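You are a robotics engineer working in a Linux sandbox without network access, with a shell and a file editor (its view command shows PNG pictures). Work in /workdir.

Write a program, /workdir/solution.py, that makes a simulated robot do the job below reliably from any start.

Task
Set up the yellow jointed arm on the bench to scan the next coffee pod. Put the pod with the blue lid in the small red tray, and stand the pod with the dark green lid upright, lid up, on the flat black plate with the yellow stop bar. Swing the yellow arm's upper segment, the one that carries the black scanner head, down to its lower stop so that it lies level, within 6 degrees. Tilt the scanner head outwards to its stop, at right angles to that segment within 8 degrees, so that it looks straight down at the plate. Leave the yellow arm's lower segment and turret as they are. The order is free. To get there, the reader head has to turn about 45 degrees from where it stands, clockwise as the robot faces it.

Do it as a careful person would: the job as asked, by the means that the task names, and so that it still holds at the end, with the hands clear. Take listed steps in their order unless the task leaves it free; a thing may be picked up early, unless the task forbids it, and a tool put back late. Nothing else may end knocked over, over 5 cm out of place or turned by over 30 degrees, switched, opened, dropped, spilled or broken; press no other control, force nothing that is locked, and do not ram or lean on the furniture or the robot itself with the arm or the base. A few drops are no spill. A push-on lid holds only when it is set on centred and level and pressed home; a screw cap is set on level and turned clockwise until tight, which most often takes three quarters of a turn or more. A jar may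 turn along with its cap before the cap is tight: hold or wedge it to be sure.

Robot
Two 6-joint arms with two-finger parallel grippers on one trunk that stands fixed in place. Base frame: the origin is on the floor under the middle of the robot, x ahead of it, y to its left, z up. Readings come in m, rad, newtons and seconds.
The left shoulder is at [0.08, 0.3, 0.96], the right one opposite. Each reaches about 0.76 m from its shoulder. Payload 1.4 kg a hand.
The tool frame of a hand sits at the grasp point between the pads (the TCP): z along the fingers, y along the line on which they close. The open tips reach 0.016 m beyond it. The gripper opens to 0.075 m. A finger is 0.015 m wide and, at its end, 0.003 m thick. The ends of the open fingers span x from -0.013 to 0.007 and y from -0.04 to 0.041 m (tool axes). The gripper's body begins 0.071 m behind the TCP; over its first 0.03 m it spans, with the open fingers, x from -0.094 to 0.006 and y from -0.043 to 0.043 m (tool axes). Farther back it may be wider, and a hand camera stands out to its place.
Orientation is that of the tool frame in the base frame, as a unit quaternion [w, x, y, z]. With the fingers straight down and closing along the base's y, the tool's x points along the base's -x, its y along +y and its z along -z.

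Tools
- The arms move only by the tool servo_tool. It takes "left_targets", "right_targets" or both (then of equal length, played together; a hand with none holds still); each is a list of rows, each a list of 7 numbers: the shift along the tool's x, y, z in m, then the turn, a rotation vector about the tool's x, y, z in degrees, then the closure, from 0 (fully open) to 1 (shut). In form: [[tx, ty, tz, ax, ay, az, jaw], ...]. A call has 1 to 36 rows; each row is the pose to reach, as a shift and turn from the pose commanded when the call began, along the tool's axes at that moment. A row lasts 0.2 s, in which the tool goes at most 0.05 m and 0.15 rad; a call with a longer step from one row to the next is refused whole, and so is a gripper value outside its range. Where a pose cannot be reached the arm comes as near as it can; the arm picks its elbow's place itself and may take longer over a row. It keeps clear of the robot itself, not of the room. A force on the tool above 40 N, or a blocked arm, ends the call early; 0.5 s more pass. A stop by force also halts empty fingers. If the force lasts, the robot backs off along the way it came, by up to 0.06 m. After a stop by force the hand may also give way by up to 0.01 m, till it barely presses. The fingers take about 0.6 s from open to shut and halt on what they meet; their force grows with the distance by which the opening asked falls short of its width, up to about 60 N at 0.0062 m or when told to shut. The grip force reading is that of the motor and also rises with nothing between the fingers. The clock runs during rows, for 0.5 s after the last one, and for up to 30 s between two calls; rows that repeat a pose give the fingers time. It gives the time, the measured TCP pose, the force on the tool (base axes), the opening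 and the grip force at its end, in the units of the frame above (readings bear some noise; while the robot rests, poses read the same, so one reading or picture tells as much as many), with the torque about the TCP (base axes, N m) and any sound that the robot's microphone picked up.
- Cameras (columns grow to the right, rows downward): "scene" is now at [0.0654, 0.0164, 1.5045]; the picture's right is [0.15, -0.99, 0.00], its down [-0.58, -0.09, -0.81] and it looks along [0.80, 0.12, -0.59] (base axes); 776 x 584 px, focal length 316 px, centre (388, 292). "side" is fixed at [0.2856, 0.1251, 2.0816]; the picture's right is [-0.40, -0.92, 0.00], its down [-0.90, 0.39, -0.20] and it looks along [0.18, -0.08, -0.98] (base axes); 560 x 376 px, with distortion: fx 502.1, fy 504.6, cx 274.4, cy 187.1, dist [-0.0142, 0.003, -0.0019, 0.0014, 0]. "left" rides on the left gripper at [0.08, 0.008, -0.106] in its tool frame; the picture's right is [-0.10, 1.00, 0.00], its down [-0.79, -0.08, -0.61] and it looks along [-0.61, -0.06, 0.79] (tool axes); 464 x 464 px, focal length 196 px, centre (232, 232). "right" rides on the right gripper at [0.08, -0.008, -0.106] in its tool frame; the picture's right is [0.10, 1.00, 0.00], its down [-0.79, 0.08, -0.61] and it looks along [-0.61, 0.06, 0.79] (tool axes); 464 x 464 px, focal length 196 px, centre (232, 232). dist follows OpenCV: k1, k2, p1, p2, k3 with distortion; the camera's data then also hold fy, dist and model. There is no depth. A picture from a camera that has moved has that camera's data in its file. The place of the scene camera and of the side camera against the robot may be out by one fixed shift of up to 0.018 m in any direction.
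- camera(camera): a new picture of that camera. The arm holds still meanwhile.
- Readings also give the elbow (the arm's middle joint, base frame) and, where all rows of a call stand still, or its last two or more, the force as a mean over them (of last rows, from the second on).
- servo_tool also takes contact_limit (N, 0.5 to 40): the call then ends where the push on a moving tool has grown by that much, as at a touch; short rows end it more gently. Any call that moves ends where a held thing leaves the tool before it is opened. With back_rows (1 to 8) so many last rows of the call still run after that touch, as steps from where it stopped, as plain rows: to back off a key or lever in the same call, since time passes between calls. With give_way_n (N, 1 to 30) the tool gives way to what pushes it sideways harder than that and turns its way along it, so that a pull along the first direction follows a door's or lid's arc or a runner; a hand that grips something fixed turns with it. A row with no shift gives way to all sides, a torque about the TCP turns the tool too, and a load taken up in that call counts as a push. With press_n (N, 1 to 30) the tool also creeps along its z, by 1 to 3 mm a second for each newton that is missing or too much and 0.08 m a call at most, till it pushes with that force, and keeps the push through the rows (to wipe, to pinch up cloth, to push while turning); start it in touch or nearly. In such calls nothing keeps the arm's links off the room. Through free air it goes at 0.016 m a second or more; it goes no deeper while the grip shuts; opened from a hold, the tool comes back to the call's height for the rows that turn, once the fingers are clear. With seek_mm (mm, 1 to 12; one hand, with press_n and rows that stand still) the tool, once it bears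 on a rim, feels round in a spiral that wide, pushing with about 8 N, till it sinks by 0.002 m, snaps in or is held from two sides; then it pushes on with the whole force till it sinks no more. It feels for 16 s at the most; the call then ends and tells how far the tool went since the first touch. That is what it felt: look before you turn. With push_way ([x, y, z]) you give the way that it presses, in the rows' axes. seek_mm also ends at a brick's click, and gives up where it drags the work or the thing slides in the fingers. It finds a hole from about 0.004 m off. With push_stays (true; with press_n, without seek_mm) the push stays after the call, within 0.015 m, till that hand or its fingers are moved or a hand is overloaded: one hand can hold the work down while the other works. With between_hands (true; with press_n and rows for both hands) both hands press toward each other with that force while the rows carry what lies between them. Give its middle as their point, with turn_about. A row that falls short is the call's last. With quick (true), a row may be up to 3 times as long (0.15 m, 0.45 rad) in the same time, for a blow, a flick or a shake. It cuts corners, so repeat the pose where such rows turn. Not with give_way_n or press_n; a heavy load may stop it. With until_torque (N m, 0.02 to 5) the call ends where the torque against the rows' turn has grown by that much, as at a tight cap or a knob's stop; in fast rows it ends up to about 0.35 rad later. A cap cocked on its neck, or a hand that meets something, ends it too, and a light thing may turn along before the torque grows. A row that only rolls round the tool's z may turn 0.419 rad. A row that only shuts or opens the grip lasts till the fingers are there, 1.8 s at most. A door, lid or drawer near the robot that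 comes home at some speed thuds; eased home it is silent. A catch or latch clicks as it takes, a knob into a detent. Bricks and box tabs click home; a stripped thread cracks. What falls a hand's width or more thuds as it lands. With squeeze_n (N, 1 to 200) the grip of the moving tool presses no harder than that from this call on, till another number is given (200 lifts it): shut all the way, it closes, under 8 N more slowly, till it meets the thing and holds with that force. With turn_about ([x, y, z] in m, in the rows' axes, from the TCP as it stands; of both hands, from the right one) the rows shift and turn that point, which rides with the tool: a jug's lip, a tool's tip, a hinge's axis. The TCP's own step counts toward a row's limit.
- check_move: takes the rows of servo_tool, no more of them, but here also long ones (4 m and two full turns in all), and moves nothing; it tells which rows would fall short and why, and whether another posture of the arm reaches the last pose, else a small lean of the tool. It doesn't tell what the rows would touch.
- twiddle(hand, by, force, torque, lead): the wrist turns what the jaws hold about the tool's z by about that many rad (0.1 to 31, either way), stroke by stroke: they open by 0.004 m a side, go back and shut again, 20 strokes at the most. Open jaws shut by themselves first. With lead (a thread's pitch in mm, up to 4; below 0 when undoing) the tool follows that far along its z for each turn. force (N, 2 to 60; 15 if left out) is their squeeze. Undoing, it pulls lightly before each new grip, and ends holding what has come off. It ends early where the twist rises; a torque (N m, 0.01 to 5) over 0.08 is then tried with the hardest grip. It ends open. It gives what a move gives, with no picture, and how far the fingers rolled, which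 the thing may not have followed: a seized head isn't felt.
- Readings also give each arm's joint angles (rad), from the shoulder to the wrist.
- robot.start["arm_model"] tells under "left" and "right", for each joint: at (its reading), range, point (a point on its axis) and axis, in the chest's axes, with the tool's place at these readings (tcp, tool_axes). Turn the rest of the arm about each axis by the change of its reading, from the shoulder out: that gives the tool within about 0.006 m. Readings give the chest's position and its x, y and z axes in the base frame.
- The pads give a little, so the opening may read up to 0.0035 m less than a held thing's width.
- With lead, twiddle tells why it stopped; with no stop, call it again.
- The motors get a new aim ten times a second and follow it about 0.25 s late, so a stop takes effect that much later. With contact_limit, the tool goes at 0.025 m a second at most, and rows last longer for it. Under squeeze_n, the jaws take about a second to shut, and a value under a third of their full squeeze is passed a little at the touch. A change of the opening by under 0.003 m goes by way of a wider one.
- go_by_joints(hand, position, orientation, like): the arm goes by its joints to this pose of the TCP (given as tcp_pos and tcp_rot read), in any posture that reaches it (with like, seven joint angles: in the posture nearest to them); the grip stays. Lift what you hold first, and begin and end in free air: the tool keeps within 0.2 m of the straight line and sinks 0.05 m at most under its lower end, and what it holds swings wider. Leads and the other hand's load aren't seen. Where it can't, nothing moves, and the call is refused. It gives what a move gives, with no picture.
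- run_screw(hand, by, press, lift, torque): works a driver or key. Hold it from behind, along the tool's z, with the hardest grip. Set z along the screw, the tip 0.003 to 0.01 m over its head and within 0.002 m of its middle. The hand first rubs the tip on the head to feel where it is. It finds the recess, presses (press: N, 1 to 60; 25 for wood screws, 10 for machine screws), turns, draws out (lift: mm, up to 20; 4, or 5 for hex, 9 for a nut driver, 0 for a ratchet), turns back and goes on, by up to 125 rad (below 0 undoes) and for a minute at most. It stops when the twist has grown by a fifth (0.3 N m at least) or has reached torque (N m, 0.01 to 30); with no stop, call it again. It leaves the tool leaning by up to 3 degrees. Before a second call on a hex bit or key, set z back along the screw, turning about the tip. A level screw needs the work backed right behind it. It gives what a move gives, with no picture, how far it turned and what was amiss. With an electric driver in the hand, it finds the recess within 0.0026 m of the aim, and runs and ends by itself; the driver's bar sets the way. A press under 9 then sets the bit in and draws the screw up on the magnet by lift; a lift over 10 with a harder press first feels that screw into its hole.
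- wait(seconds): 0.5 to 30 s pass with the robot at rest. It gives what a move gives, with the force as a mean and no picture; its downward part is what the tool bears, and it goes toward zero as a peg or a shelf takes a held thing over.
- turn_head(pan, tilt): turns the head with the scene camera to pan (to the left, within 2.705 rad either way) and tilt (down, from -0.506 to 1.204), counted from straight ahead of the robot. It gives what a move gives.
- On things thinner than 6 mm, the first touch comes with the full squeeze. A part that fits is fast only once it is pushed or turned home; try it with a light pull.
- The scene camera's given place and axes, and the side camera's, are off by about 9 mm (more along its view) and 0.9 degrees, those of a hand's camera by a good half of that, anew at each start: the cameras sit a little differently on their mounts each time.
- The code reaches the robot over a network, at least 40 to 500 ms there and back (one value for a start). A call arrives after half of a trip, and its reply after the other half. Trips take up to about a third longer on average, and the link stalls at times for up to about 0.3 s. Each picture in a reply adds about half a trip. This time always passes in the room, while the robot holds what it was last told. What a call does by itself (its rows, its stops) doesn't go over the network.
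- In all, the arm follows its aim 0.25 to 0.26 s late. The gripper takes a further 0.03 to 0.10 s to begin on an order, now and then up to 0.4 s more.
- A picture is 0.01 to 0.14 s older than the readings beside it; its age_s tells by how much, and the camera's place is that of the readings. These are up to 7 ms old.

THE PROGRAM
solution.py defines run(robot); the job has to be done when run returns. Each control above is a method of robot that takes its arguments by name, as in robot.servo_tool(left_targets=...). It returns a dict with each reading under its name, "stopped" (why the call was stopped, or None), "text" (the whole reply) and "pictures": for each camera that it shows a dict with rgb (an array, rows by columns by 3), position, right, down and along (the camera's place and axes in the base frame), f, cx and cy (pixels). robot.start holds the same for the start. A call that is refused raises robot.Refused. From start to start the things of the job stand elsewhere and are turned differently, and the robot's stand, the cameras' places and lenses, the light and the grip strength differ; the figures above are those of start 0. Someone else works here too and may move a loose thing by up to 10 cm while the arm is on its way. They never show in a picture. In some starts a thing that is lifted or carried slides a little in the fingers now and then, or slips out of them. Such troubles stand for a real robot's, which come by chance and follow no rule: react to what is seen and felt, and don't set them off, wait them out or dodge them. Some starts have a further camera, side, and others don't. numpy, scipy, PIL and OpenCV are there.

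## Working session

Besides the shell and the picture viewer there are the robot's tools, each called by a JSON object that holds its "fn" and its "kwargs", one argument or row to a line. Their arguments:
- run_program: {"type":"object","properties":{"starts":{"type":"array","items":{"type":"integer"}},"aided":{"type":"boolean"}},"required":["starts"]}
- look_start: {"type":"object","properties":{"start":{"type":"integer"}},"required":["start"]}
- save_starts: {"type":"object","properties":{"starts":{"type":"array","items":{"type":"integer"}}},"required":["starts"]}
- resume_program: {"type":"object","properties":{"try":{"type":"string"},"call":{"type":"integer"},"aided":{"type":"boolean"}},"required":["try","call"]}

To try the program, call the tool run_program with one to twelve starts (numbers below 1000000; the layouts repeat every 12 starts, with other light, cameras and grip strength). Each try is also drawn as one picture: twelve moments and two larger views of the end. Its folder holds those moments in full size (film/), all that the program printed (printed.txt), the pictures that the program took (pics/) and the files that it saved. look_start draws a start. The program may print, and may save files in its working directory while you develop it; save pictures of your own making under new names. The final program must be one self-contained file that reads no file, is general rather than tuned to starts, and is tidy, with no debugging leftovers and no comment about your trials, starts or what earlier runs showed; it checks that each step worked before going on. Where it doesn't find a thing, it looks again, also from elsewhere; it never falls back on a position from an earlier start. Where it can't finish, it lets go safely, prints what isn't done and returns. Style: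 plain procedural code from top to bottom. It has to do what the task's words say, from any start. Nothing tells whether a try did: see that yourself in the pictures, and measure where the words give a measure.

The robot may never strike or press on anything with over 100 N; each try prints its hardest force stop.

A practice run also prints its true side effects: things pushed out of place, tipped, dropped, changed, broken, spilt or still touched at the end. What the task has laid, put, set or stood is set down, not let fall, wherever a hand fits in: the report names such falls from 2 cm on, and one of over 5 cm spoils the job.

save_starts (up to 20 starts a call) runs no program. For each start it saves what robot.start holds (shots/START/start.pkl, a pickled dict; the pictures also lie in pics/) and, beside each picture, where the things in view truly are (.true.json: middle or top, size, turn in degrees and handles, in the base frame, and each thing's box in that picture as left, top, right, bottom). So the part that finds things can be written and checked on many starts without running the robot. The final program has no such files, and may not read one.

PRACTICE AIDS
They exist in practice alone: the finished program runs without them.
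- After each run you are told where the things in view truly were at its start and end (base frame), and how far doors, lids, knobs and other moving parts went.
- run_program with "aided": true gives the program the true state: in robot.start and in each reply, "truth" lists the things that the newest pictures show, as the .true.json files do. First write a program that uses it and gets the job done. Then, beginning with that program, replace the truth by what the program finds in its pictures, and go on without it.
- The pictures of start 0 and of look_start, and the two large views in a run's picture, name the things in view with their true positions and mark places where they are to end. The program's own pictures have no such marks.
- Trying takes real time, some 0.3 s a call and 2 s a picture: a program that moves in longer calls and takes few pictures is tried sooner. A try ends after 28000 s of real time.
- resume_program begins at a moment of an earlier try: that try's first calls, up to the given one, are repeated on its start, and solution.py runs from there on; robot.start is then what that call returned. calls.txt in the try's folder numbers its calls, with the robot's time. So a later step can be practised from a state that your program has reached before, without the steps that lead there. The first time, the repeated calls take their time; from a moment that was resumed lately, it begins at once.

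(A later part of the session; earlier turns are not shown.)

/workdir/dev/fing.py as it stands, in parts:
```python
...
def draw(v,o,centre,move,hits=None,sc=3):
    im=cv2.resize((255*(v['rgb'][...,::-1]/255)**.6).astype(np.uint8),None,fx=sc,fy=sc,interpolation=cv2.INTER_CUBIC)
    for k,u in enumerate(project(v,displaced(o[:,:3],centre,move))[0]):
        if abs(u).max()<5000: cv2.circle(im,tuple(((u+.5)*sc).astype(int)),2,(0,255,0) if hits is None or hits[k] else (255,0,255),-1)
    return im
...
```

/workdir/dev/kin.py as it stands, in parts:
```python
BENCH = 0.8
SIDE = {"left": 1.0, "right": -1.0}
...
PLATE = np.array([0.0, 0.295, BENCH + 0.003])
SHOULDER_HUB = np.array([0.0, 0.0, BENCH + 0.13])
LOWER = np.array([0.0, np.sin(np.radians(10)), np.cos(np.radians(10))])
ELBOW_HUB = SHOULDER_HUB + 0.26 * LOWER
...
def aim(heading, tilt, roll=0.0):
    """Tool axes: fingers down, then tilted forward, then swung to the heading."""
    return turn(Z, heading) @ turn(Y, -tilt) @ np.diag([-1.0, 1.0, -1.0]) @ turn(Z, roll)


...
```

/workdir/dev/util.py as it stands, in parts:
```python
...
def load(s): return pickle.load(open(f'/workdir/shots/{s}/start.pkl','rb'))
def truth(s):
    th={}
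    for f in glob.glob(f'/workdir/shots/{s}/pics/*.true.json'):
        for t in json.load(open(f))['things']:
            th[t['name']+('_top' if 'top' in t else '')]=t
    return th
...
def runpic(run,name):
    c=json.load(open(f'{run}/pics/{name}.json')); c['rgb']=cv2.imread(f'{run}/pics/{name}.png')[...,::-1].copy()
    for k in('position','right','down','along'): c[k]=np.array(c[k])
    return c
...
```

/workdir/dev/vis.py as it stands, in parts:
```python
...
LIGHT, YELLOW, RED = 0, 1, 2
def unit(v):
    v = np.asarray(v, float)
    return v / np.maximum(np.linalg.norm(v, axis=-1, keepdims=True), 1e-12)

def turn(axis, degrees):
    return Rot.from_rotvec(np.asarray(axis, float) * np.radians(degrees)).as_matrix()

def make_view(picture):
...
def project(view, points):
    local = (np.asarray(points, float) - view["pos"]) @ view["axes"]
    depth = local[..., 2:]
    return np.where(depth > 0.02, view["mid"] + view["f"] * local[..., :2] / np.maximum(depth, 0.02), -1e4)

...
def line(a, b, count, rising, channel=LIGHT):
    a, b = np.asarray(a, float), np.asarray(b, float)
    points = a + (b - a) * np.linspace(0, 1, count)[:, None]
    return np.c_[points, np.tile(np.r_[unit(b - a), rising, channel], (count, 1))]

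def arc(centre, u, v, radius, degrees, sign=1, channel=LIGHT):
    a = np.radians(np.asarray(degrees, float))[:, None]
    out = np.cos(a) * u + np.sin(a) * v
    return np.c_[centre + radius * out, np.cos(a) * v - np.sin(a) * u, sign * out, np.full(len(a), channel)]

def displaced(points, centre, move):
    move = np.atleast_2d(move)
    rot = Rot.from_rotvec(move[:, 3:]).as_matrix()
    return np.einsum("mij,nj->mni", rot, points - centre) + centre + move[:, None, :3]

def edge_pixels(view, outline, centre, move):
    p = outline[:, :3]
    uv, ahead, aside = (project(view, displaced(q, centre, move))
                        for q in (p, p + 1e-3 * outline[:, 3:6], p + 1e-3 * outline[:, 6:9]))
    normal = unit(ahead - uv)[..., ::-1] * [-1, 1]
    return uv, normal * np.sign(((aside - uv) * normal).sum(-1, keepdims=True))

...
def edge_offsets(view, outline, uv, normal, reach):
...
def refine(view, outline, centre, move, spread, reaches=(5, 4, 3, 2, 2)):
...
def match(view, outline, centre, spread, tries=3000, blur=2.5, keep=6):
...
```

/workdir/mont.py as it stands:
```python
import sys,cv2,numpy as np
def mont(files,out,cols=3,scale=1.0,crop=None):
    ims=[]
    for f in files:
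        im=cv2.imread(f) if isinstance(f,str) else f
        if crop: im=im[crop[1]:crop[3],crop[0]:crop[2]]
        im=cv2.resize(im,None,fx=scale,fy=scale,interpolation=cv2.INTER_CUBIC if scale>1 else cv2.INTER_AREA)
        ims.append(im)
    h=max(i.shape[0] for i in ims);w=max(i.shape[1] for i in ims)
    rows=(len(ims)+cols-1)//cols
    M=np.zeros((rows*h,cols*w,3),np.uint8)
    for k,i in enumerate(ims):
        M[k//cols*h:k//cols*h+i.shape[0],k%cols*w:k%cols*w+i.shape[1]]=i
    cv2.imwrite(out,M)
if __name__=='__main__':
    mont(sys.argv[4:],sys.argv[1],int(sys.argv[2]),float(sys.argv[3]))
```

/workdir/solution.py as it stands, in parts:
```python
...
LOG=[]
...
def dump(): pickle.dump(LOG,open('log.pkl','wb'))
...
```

```bash
cd /workdir; cat > dev/cell.py <<'E'
DIM = dict(ux=0.016, uw=0.0105, uh=0.017, u0=0.039, lx=0.02, lw=0.013, lh=0.0226, l0=0.047, px0=-0.096, px1=0.096, pw=0.068,
           bx=-0.085, bz=0.013, kx=-0.068, kw=0.07, wx=0.024, wr=0.0125, hx=0.02, hw=0.02, h1=0.073, tr=0.0446, tz=0.066, kx1=0.127,
           mx=0.032, mr=0.025, wR=0.019, ex=-0.11)


def bar_sides(start, along, half_x, half_n, ends, eye, count, sign, channel):
    """The two long silhouette edges, seen from eye, of a bar that lies in the yellow arm's plane."""
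    across = np.cross(X, along)
    corners = [sx * half_x * X + sn * half_n * across for sx in (1, -1) for sn in (1, -1)]
    side = unit(np.cross(along, start - eye))
    order = np.argsort([unit(start + c - eye - along * ((start - eye) @ along)) @ side for c in corners])
    return [line(start + corners[k] + ends[0] * along, start + corners[k] + ends[1] * along, count, s * sign * side, channel)
            for k, s in ((order[0], -1), (order[-1], 1))]


def segment_outline(start, along, half_x, half_n, panel, first, ends, eye):
    """A yellow segment's silhouette and the black panel on its near face."""
    across, face = np.cross(X, along), start - half_x * X
    parts = bar_sides(start, along, half_x, half_n, ends, eye, 10, -1, YELLOW)
    if unit(eye - face - 0.12 * along)[0] < -0.25:
        parts += [line(face + s * panel * across + ends[0] * along, face + s * panel * across + ends[1] * along, 12, s * across) for s in (1, -1)]
        parts += [line(face + first * along + 0.005 * across, face + first * along - 0.005 * across, 3, -along)]
    return parts


def upper_outline(lift, eye):
    d = DIM
    along = turn(X, lift) @ Y
    wrist = ELBOW_HUB + 0.25 * along
    return np.concatenate(segment_outline(ELBOW_HUB, along, d["ux"], d["uh"], d["uw"], d["u0"], (0.055, 0.18), eye)
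                          + [arc(wrist - d["wx"] * X, along, np.cross(X, along), d["wr"], range(-40, 200, 24))])


def base_outline(eye):
    """Edges of the parts of the cell that stay put: plate, stop bar, foot, turret and lower segment."""
    d = DIM
    y, z = PLATE[1], BENCH
    parts = segment_outline(SHOULDER_HUB, LOWER, d["lx"], d["lh"], d["lw"], d["l0"], (0.065, 0.195), eye)
    for s in (1, -1):
        low = 0.003 * (s * (eye[1] - y) < d["pw"])
        parts += [line([-0.07, y + s * d["pw"], z + low], [0.088, y + s * d["pw"], z + low], 12, s * Y)]
    parts += [line([d["px1"], y - 0.06, z + 0.003], [d["px1"], y + 0.06, z + 0.003], 10, X),
              line([d["bx"], y - 0.04, z + d["bz"]], [d["bx"], y + 0.04, z + d["bz"]], 7, -X, YELLOW),
              line([d["px0"], y - 0.06, z + 0.003], [d["px0"], y + 0.06, z + 0.003], 7, X, YELLOW),
              line([d["kx"], -0.06, z], [d["kx"], 0.06, z], 8, -X),
              line([-0.06, d["kw"], z + 0.006 * (eye[1] < d["kw"])], [0.115, d["kw"], z + 0.006 * (eye[1] < d["kw"])], 12, Y)]
    facing = np.degrees(np.arctan2(eye[1], eye[0]))
    parts += [arc([0, 0, z + d["tz"]], X, Y, d["tr"], facing + np.arange(-60, 61, 12), channel=YELLOW)]
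    parts[-1][:, 6:9] = Z
    return np.concatenate(parts)


def head_outline(lift, fold, eye):
    d = DIM
    wrist = ELBOW_HUB + turn(X, lift) @ [0, 0.25, 0]
    along = turn(X, lift - fold) @ -Z
    across = np.cross(X, along)
    end = wrist - d["hx"] * X + d["h1"] * along
    return np.concatenate(bar_sides(wrist, along, d["hx"], d["hw"], (0.045, 0.068), eye, 6, 1, LIGHT)
                          + [line(end - 0.014 * across, end + 0.014 * across, 6, along)])
E
cat > dev/t3.py <<'E'
import sys; sys.path.insert(0,'dev')
from util import *
import fing
exec(open('dev/vis.py').read()+open('dev/kin.py').read()+open('dev/cell.py').read())
np.set_printoptions(precision=1,suppress=True,linewidth=150)
T=np.array([0.56,-0.23,0]);ims=[]
for n in('007_left','010_left','015_left','021_left','023_left','005_scene'):
    c=runpic('runs/002_start3',n);v=make_view(c);v['pos']-=T
    o=np.r_[base_outline(v['pos']),upper_outline(30,v['pos']),head_outline(30,45,v['pos'])]
    m,h,s=match(v,o,v['pos'],np.r_[[0.012]*3,[0.05]*3]);print(n,m[:3]*1000,np.degrees(m[3:]),h.sum(),s.sum())
    ims.append(fing.draw(v,o,v['pos'],m,h,1.4)[:650,-650:] if 'left' in n else fing.draw(v,o,v['pos'],m,h,1.7)[50:700,400:1050])
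mont(ims,'v/a.png',3)
E
time python3 dev/t3.py
```

```text
007_left [-5.   2.6  0.2] [-0.2 -3.6 -2.2] 122 183
010_left [-3.4 15.7 11.6] [ 0.7 -1.5 -2.5] 73 79
015_left [3.4 1.5 8.6] [-0.2 -5.9 -0.2] 94 122
021_left [-6.8 -1.2 -1.9] [-1.3 -3.  -2.3] 91 123
023_left [-6.9 -0.3 -3.8] [-1.4 -3.5 -2.3] 70 105
005_scene [ 0.2 -8.4 13.7] [-0.2  0.9  0.8] 172 201
real	0m7.264s
user	0m6.646s
sys	0m0.423s
```

View /workdir/v/a.png

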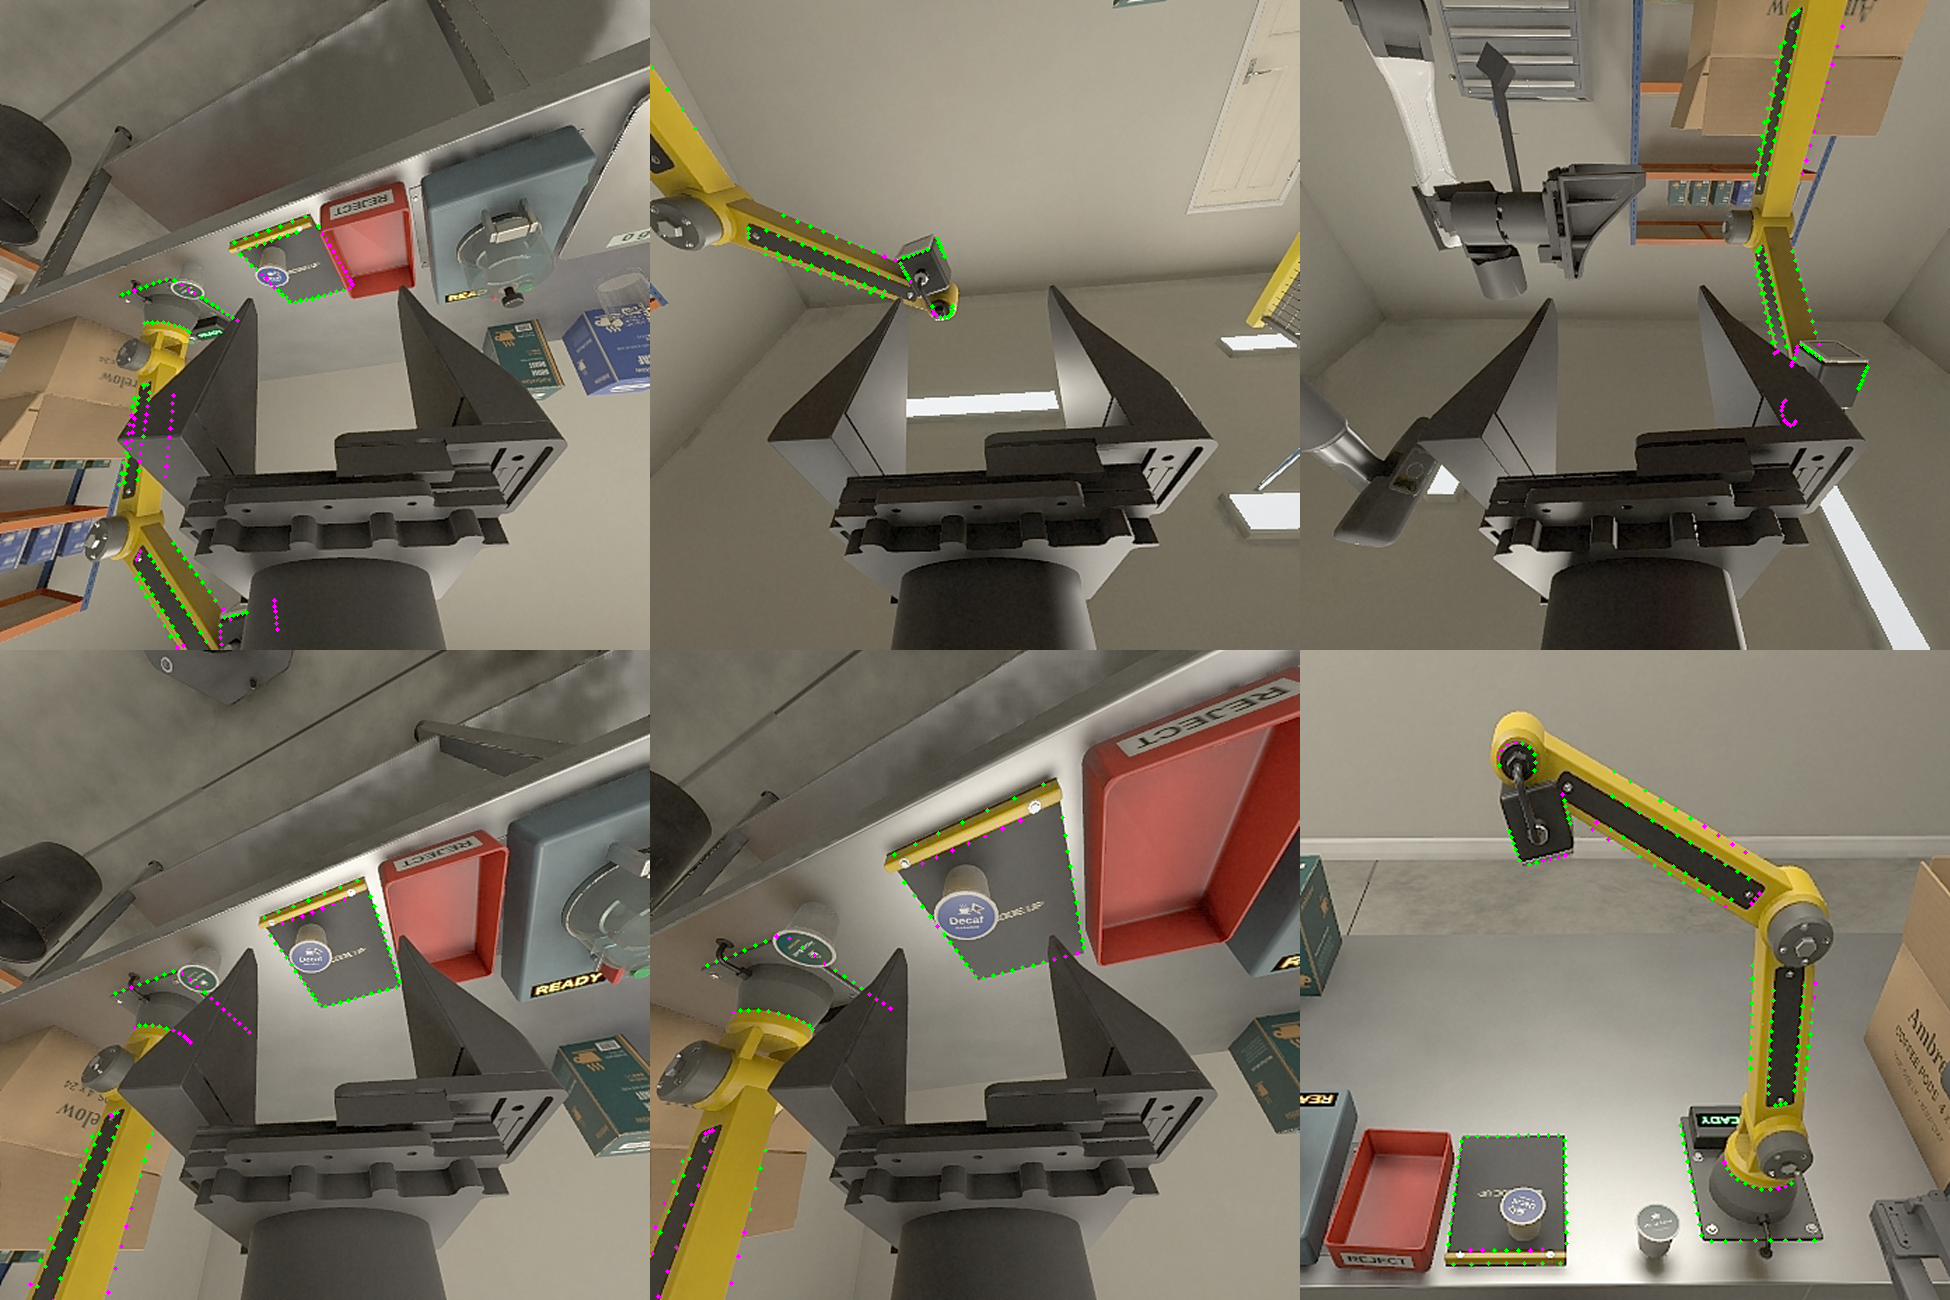

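```bash
cd /workdir; cat > dev/mov.py <<'E'
def read_pose(job, hand):
    w, x, y, z = job["reading"][hand + "_tcp_rot"]
    return np.array(job["reading"][hand + "_tcp_pos"], float), Rot.from_quat([x, y, z, w]).as_matrix()


def hand_pose(job, hand):
    """Where the hand truly is in the cell, as well as is known."""
    (pos, rot), (origin, axes), (shift, twist) = read_pose(job, hand), job["cell"], job["error"][hand]
    return axes.T @ (pos - origin) + shift, twist @ axes.T @ rot


def as_read(job, hand, pos, rot):
    """The reading that belongs to a true pose in the cell."""
    (origin, axes), (shift, twist) = job["cell"], job["error"][hand]
    return origin + axes @ (pos - shift), axes @ twist.T @ rot


def between(a, b, step, degrees=6.0):
    """Poses from a (left out) to b, no further apart than step and degrees."""
    swing = Rot.from_matrix(a[1].T @ b[1]).as_rotvec()
    count = int(np.ceil(max(np.linalg.norm(b[0] - a[0]) / step, np.degrees(np.linalg.norm(swing)) / degrees, 1)))
    return [(a[0] + k / count * (b[0] - a[0]), a[1] @ Rot.from_rotvec(k / count * swing).as_matrix()) for k in range(1, count + 1)]


def play(job, hand, poses, **options):
    """Command poses (base frame, one a row). True if no stop ended them."""
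    for first in range(0, len(poses), 36):
        pos, rot = job["command"][hand]
        part = poses[first:first + 36]
        rows = [[*map(float, rot.T @ (p - pos)), *map(float, Rot.from_matrix(rot.T @ r).as_rotvec(degrees=True)), job["jaw"][hand]]
                for p, r in part]
        job["reading"] = job["robot"].servo_tool(**{hand + "_targets": rows}, **options)
        job["command"][hand] = part[-1]
        if job["reading"]["stopped"]:
            print("stopped:", job["reading"]["stopped"])
            job["command"][hand] = read_pose(job, hand)
            return False
    return True


def move(job, hand, waypoints, step=0.03, **options):
    """Take the hand through poses in the cell along straight lines."""
    poses = [job["command"][hand]]
    for pos, rot in waypoints:
        poses += between(poses[-1], as_read(job, hand, pos, rot), step)
    return play(job, hand, poses[1:] + poses[-1:], **options)


def set_jaw(job, hand, width, **options):
    job["jaw"][hand] = float(np.clip(1 - width / 0.075, 0, 1))
    return play(job, hand, [job["command"][hand]] * 3, **options)


def begin(robot):
    job = {"robot": robot, "reading": robot.start, "cell": (np.zeros(3), np.eye(3)),
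           "error": {hand: (np.zeros(3), np.eye(3)) for hand in SIDE}, "jaw": {hand: 0.0 for hand in SIDE}}
    job["command"] = {hand: read_pose(job, hand) for hand in SIDE}
    return job
E
cat dev/vis.py dev/kin.py dev/mov.py > solution.py; cat >> solution.py <<'E'
import pickle
def run(robot):
    job=begin(robot);LOG=[]
    th={t['name']:t for t in robot.start['truth']}
    T=np.array(th['yellow arm turret']['pivot'])*[1,1,0]
    def snap(c,name):
        r=robot.camera(camera=c);p=dict(r['pictures'][c]);LOG.append(dict(name=name,cam=c,pic=p,T=T,truth=th,pose=read_pose(job,c) if c!='scene' else None,w=job['reading'].get(c+'_grip_width')))
    rest={h:(np.array([0.27,0.33*SIDE[h],0.99]),aim(0,15)) for h in SIDE}
    for h in SIDE:
        p,R=read_pose(job,h);move(job,h,[(p+[-0.05,0,0.04],R),rest[h]])
    job['reading']=robot.turn_head(pan=0.0,tilt=0.8);snap('scene','s')
    for h in SIDE:
        move(job,h,[(np.array([0.34,0.22*SIDE[h],1.15]),aim(-10*SIDE[h],75))]);snap(h,'open')
        set_jaw(job,h,0.0);snap(h,'shut');set_jaw(job,h,0.04);snap(h,'half');set_jaw(job,h,0.075)
        if h=='left': P=[([-0.12,0.25,1.16],0,90),([-0.1,0.25,1.1],-30,80),([-0.12,0.3,0.98],-20,30),([-0.04,0.3,0.92],-10,35),([-0.03,0.2,0.92],-70,45),([0.0,0.15,0.9],-80,45),([-0.08,0.3,0.92],-40,35),([-0.12,0.3,0.98],-20,30)]
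        else: P=[([-0.13,0.15,1.25],20,95),([-0.1,0.2,1.15],20,90),([-0.12,0.16,0.98],10,40),([-0.05,0.17,0.91],0,45),([-0.05,0.25,0.91],40,45),([-0.15,0.15,0.98],10,40)]
        for p,az,t in P:
            move(job,h,[(T+p,aim(az,t))]);snap(h,'cell')
        move(job,h,[rest[h]])
    pickle.dump(LOG,open('log.pkl','wb'))
E
```

```text
(no output)
```

{"fn": "run_program", "kwargs": {
  "starts": [4,8],
  "aided": true
}}

```text
start 4: the program ran to its end; ended at 63 s after 48 calls; force stops 0; side effects: none; picture: runs/003_start4/film.png
truly, at the start (base frame, m): rejected decaf pod middle [0.483, 0.126, 0.825], turned 174.0 degrees; reject tray top [0.619, 0.267, 0.805], turned 93.0 degrees; coffee pod middle [0.516, -0.077, 0.822], turned 59.0 degrees; reading nest top [0.512, 0.115, 0.803], turned 90.0 degrees; yellow arm upper segment middle [0.506, -0.07, 1.224], turned to 30.0 degrees (shut 0.0, open 60.0); reader head middle [0.509, 0.074, 1.282], turned to 45.0 degrees (shut 0.0, open 45.0); leak tester lid middle [0.495, 0.4, 0.896], turned to -0.0 degrees (shut 0.0, open 105.0); yellow arm turret middle [0.503, -0.18, 0.912], turned to -0.0 degrees (shut 0.0, open -70.0); read button middle [0.601, -0.22, 0.84], slid to -0.0 (shut 0.0, open 0.004); reject tray middle [0.619, 0.266, 0.827], turned 93.0 degrees; yellow arm lower segment middle [0.51, -0.158, 1.053], turned to -0.0 degrees (shut 0.0, open -20.0); leak test button middle [0.613, 0.45, 0.866], slid to -0.0 (shut 0.0, open 0.004); rear case flap middle [0.443, -0.528, 1.026], turned to 104.0 degrees (shut 0.0, open 150.0); right case flap middle [0.63, -0.403, 1.032], turned to 98.0 degrees (shut 0.0, open 150.0); shipping case middle [0.63, -0.528, 0.886], turned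 90.0 degrees; check scale middle [0.522, 0.605, 0.809], turned 90.0 degrees
truly, at the end (base frame, m): rejected decaf pod middle [0.483, 0.126, 0.825], turned 174.0 degrees; reject tray top [0.619, 0.267, 0.805], turned 93.0 degrees; coffee pod middle [0.516, -0.077, 0.822], turned 59.0 degrees; reading nest top [0.512, 0.115, 0.803], turned 90.0 degrees; yellow arm upper segment middle [0.506, -0.07, 1.224], turned to 30.0 degrees (shut 0.0, open 60.0); reader head middle [0.509, 0.074, 1.282], turned to 45.0 degrees (shut 0.0, open 45.0); leak tester lid middle [0.495, 0.4, 0.896], turned to -0.0 degrees (shut 0.0, open 105.0); rear case flap middle [0.443, -0.528, 1.026], turned to 104.0 degrees (shut 0.0, open 150.0); yellow arm turret middle [0.503, -0.18, 0.912], turned to -0.0 degrees (shut 0.0, open -70.0); yellow arm lower segment middle [0.51, -0.158, 1.053], turned to -0.0 degrees (shut 0.0, open -20.0); leak tester catch middle [0.571, 0.4, 0.879], turned to 0.0 degrees (shut 0.0, open 90.0); right case flap middle [0.63, -0.403, 1.032], turned to 98.0 degrees (shut 0.0, open 150.0); read button middle [0.601, -0.22, 0.84], slid to -0.0 (shut 0.0, open 0.004); leak test button middle [0.613, 0.45, 0.866], slid to -0.0 (shut 0.0, open 0.004); reject tray middle [0.619, 0.266, 0.827], turned 93.0 degrees; check scale middle [0.522, 0.605, 0.809], turned 90.0 degrees
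truly, parts that move: yellow arm upper segment turns from 0 (shut) to 60 (open) degrees: 30 at the start, 30 to 30 on the way, 30 at the end; reader head turns from 0 (shut) to 45 (open) degrees: 45 at the start, 45 to 45 on the way, 45 at the end; leak tester lid turns from 0 (shut) to 105 (open) degrees: -0 at the start, -0 to -0 on the way, -0 at the end; yellow arm turret turns from 0 (shut) to -70 (open) degrees: -0 at the start, -0 to -0 on the way, -0 at the end; read button slides from 0 (shut) to 4 (open) mm: -0 at the start, -0 to -0 on the way, -0 at the end; yellow arm lower segment turns from 0 (shut) to -20 (open) degrees: -0 at the start, -0 to -0 on the way, -0 at the end; leak test button slides from 0 (shut) to 4 (open) mm: -0 at the start, -0 to -0 on the way, -0 at the end; rear case flap turns from 0 (shut) to 150 (open) degrees: 104 at the start, 104 to 104 on the way, 104 at the end

start 8: the program ran to its end; ended at 63 s after 48 calls; force stops 0; side effects: none; picture: runs/003_start8/film.png
truly, at the start (base frame, m): rejected decaf pod middle [0.55, 0.036, 0.825], turned 76.0 degrees; reject tray top [0.603, 0.19, 0.805], turned 97.0 degrees; coffee pod middle [0.507, -0.057, 0.822], turned 111.0 degrees; reading nest top [0.562, 0.065, 0.803], turned 90.0 degrees; yellow arm upper segment middle [0.556, -0.12, 1.224], turned to 30.0 degrees (shut 0.0, open 60.0); reader head middle [0.559, 0.024, 1.282], turned to 45.0 degrees (shut 0.0, open 45.0); leak tester lid middle [0.545, 0.35, 0.896], turned to -0.0 degrees (shut 0.0, open 105.0); yellow arm turret middle [0.553, -0.23, 0.912], turned to -0.0 degrees (shut 0.0, open -70.0); leak tester catch middle [0.621, 0.35, 0.879], turned to 0.0 degrees (shut 0.0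, open 90.0); reject tray middle [0.603, 0.191, 0.827], turned 97.0 degrees; yellow arm lower segment middle [0.56, -0.208, 1.053], turned to -0.0 degrees (shut 0.0, open -20.0); read button middle [0.651, -0.27, 0.84], slid to -0.0 (shut 0.0, open 0.004); leak test button middle [0.663, 0.4, 0.866], slid to -0.0 (shut 0.0, open 0.004); check scale middle [0.572, 0.555, 0.809], turned 90.0 degrees; rear case flap middle [0.493, -0.578, 1.026], turned to 104.0 degrees (shut 0.0, open 150.0); right case flap middle [0.68, -0.453, 1.032], turned to 98.0 degrees (shut 0.0, open 150.0)
truly, at the end (base frame, m): rejected decaf pod middle [0.55, 0.036, 0.825], turned 76.0 degrees; reject tray top [0.603, 0.19, 0.805], turned 97.0 degrees; coffee pod middle [0.507, -0.057, 0.822], turned 111.0 degrees; reading nest top [0.562, 0.065, 0.803], turned 90.0 degrees; yellow arm upper segment middle [0.556, -0.12, 1.224], turned to 30.0 degrees (shut 0.0, open 60.0); reader head middle [0.559, 0.024, 1.282], turned to 45.0 degrees (shut 0.0, open 45.0); leak tester lid middle [0.545, 0.35, 0.896], turned to -0.0 degrees (shut 0.0, open 105.0); yellow arm turret middle [0.553, -0.23, 0.912], turned to -0.0 degrees (shut 0.0, open -70.0); yellow arm lower segment middle [0.56, -0.208, 1.053], turned to -0.0 degrees (shut 0.0, open -20.0); rear case flap middle [0.493, -0.578, 1.026], turned to 104.0 degrees (shut 0.0, open 150.0); leak tester catch middle [0.621, 0.35, 0.879], turned to 0.0 degrees (shut 0.0, open 90.0); read button middle [0.651, -0.27, 0.84], slid to -0.0 (shut 0.0, open 0.004); reject tray middle [0.603, 0.191, 0.827], turned 97.0 degrees; right case flap middle [0.68, -0.453, 1.032], turned to 98.0 degrees (shut 0.0, open 150.0); check scale middle [0.572,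 0.555, 0.809], turned 90.0 degrees; leak test button middle [0.663, 0.4, 0.866], slid to -0.0 (shut 0.0, open 0.004)
truly, parts that move: yellow arm upper segment turns from 0 (shut) to 60 (open) degrees: 30 at the start, 30 to 30 on the way, 30 at the end; reader head turns from 0 (shut) to 45 (open) degrees: 45 at the start, 45 to 45 on the way, 45 at the end; leak tester lid turns from 0 (shut) to 105 (open) degrees: -0 at the start, -0 to -0 on the way, -0 at the end; yellow arm turret turns from 0 (shut) to -70 (open) degrees: -0 at the start, -0 to -0 on the way, -0 at the end; leak tester catch turns from 0 (shut) to 90 (open) degrees: 0 at the start, 0 to 0 on the way, 0 at the end; yellow arm lower segment turns from 0 (shut) to -20 (open) degrees: -0 at the start, -0 to -0 on the way, -0 at the end; read button slides from 0 (shut) to 4 (open) mm: -0 at the start, -0 to -0 on the way, -0 at the end; leak test button slides from 0 (shut) to 4 (open) mm: -0 at the start, -0 to -0 on the way, -0 at the end
```

```bash
cd /workdir; ls runs dev; cat > dev/bundle.py <<'E'
import sys; sys.path.insert(0,'dev')
from util import *
import fing
from scipy.optimize import least_squares
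exec(open('dev/vis.py').read()+open('dev/kin.py').read()+open('dev/cell.py').read())
np.set_printoptions(precision=1,suppress=True,linewidth=150)
DIM.update(lr=0.0222,lR=0.025)
V=[]
for r in('003_start4','003_start8'):
    for e in pickle.load(open(f'runs/{r}/log.pkl','rb')):
        if e['name'] in('cell','s','open'):
            v=make_view(e['pic']);v['pos']-=e['T'];v['pods']=[np.array(e['truth'][n]['centre'])-e['T']+[0,0,0.0228] for n in('coffee pod','rejected decaf pod')];v['n']=r+e['cam'];V.append(v)
for s in range(0,20,2):
    t=truth(s);T=np.array(t['yellow arm turret']['pivot'])*[1,1,0];v=make_view(load(s)['pictures']['scene']);v['pos']-=T
    v['pods']=[np.array(t[n]['centre'])-T+[0,0,0.0228] for n in('coffee pod','rejected decaf pod')];v['n']='scene%d'%s;V.append(v)
def outline(v):
    o=[base_outline(v['pos']),upper_outline(30,v['pos']),head_outline(30,45,v['pos'])]
    for p in v['pods']: o+=[arc(p,X,Y,DIM['lr'],range(0,360,20))]
    return np.concatenate(o)
sp=np.r_[[0.012]*3,[0.05]*3]
F=[match(v,outline(v),v['pos'],sp if 'scene' not in v['n'] else sp*[1,1,1,.3,.3,.3]) for v in V];mv=[f[0] for f in F]
keys=['ux','uw','uh','u0','lx','lw','lh','l0','px0','px1','pw','bx','bz','kx','kw','wx','wr','hx','hw','h1','tr','tz','lr'];D0=np.array([DIM[k] for k in keys])
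for it in range(5):
    M=[]
    for k,v in enumerate(V):
        o=outline(v);mv[k]=refine(v,o,v['pos'],mv[k],sp,(3,2))[0];uv,n=edge_pixels(v,o,v['pos'],mv[k]);off,f=edge_offsets(v,o,uv[0],n[0],3 if it<3 else 2);M.append((uv[0]+off[:,None]*n[0],n[0],f))
    nk=len(keys);x=np.array([DIM[k] for k in keys]);H=np.zeros((nk+6*len(V),)*2);g=np.zeros(len(H));allr=[]
    for k,(v,(m,n,f)) in enumerate(zip(V,M)):
        def r(mvk): return ((project(v,displaced(outline(v)[:,:3],v['pos'],mvk))[0]-m)*n).sum(1)[f]
        r0=r(mv[k]);J=[]
        for key in keys:
            DIM[key]+=1e-5;J.append((r(mv[k])-r0)/1e-5);DIM[key]-=1e-5
        J+=[(r(mv[k]+1e-5*e)-r0)/1e-5 for e in np.eye(6)];J=np.array(J).T;w=1/(1+(r0/0.7)**2);ix=np.r_[0:nk,nk+6*k:nk+6*k+6]
        H[np.ix_(ix,ix)]+=J.T@(J*w[:,None]);g[ix]-=J.T@(w*r0);allr.append(r0)
        H[ix[nk:],ix[nk:]]+=0.3/sp**2;g[ix[nk:]]-=0.3*mv[k]/sp**2
    H[range(nk),range(nk)]+=1/0.005**2;g[:nk]-=(x-D0)/0.005**2
    d=np.linalg.solve(H,g)
    for key,dd in zip(keys,d): DIM[key]+=dd
    mv=[m+dd for m,dd in zip(mv,d[nk:].reshape(-1,6))];print(np.median(abs(np.concatenate(allr))))
print({k:round(float(DIM[k]),4) for k in keys})
ims=[]
for v,m in zip(V,mv):
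    o=outline(v);m,h,s=refine(v,o,v['pos'],m,sp,(2,));print(v['n'],m[:3]*1000,np.degrees(m[3:]),h.sum(),s.sum())
    if 'scene' not in v['n']: ims.append(fing.draw(v,o,v['pos'],m,h,1))
mont(ims[:16],'v/a.png',4)
E
time python3 dev/bundle.py
```

```text
dev:
base0.py
calib.pkl
calib.py
cell.py
fing.py
kin.py
m1.py
m2.py
m3.py
mov.py
t1.py
t2.py
t3.py
util.py
vis.py

runs:
002_start3
003_start4
003_start8
0.3718644105686564
0.2635893643352125
0.22039096133809175
0.20382521372740503
0.20198006584741396
{'ux': 0.016, 'uw': 0.0101, 'uh': 0.017, 'u0': 0.0378, 'lx': 0.0193, 'lw': 0.0132, 'lh': 0.0222, 'l0': 0.0443, 'px0': -0.0985, 'px1': 0.0938, 'pw': 0.0672, 'bx': -0.0907, 'bz': 0.0157, 'kx': -0.0685, 'kw': 0.0689, 'wx': 0.0256, 'wr': 0.0119, 'hx': 0.0184, 'hw': 0.0206, 'h1': 0.0701, 'tr': 0.0415, 'tz': 0.0641, 'lr': 0.0219}
003_start4scene [ 2.7 -7.4 10.2] [ 0.3  0.6 -0.7] 227 237
003_start4left [ 14.8 -12.5  -1.8] [-5.4 -5.6 -1.9] 74 142
003_start4left [-11.4   2.1  14.8] [-4.1 -2.  -1.7] 52 88
003_start4left [ 11.6 -10.5  12. ] [-1.5 -2.  -2.8] 60 122
003_start4left [-5.1 -4.3  4.1] [-3.  -3.1 -0. ] 146 162
003_start4left [-5.4 -3.7  4. ] [-2.7 -3.5  0.1] 106 109
003_start4left [-1.6 -7.6  5.8] [-3.2 -3.6 -1. ] 71 94
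003_start4left [-0.6 -9.   7.3] [-3.4 -3.  -1.3] 55 76
003_start4left [-4.  -3.6  4.1] [-2.6 -3.6 -0.1] 118 162
003_start4left [-5.8 -5.4  3.6] [-3.  -3.3 -0.3] 148 162
003_start4right [-1.3 19.8 16.6] [ 0.4 -0.9 -3.3] 56 126
003_start4right [-16.6   1.3  17.3] [ 3.8  0.9 -0.5] 52 75
003_start4right [-10.9  -4.3  11.9] [ 3.9 -1.   1.3] 44 75
003_start4right [-8.4  3.6  7.1] [ 3.3 -1.7 -0.7] 133 158
003_start4right [-9.6  4.8  8.2] [ 3.1 -1.9 -0.8] 88 102
003_start4right [-9.7  3.2  8.4] [ 3.1 -1.9 -0.3] 62 66
003_start4right [-9.9  4.4  8.5] [ 3.4 -1.5 -0.4] 128 162
003_start8scene [-2.1 -3.8 16.4] [-0.6 -0.4 -0.3] 219 237
003_start8left [ 7.3 -5.6  6.2] [-6.6  0.4  0.5] 101 136
003_start8left [ 7.5 -6.7 15.9] [-7.3  1.  -1.1] 61 94
003_start8left [13.8 -7.6 16.4] [-6.8  2.4 -1.2] 92 133
003_start8left [ 6.1 -9.2 -4. ] [-4.8  1.2  4.3] 134 162
003_start8left [ 7.2 -8.6 -2.5] [-5.1  0.5  4.3] 116 127
003_start8left [ -5.3 -13.   -0. ] [-3.   3.4  2.9] 74 105
003_start8left [  1.8 -17.5  21.7] [-4.3 -0.5  3.2] 58 93
003_start8left [ 12.4 -11.5  -9.2] [-4.5  1.8  2.8] 74 162
003_start8left [  5.8 -10.2  -3.1] [-4.7  1.   4.2] 143 162
003_start8right [10.3 -6.7 -4.4] [-4.1  3.8  1. ] 112 122
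003_start8right [ 16.7   3.2 -19.4] [-5.4 -1.  -2.6] 56 75
003_start8right [ 7.1  8.1 -3.3] [-2.8  3.9 -2.8] 58 75
003_start8right [12.2 -9.9  2.1] [-3.7  3.4  2.2] 138 178
003_start8right [ 9.7 -9.6  1.5] [-3.8  3.5  2. ] 118 142
003_start8right [11.4 -4.7  2.3] [-3.6  2.2  2.1] 69 80
003_start8right [10.8 -9.6  1.7] [-3.8  3.1  2.4] 135 199
scene0 [-10.1  -0.9  14.8] [ 0.  -0.1  0.3] 222 237
scene2 [6.4 3.1 7.5] [ 0.3 -0.1  0.7] 229 237
scene4 [ 2.4 -7.3 10.7] [ 0.3  0.7 -0.6] 228 237
scene6 [-13.5  -1.8  11.9] [ 0.1  0.2 -0. ] 225 237
scene8 [-3.8 -3.4 15.7] [-0.6 -0.3 -0.4] 226 237
scene10 [-5.7 -7.8  5.9] [-0.6 -0.2  0.5] 228 237
scene12 [-6.8 -5.9  8.2] [-0.   0.2  0.5] 221 237
scene14 [13.2  4.6  8.6] [ 0.2  0.1 -0.2] 230 237
scene16 [15.8 -0.5  3.6] [-0.1 -0.6  0.1] 225 237
scene18 [-8.1 -2.5  7.6] [ 0.2  0.6 -0.2] 225 237
real	1m6.235s
user	1m4.027s
sys	0m2.363s
```

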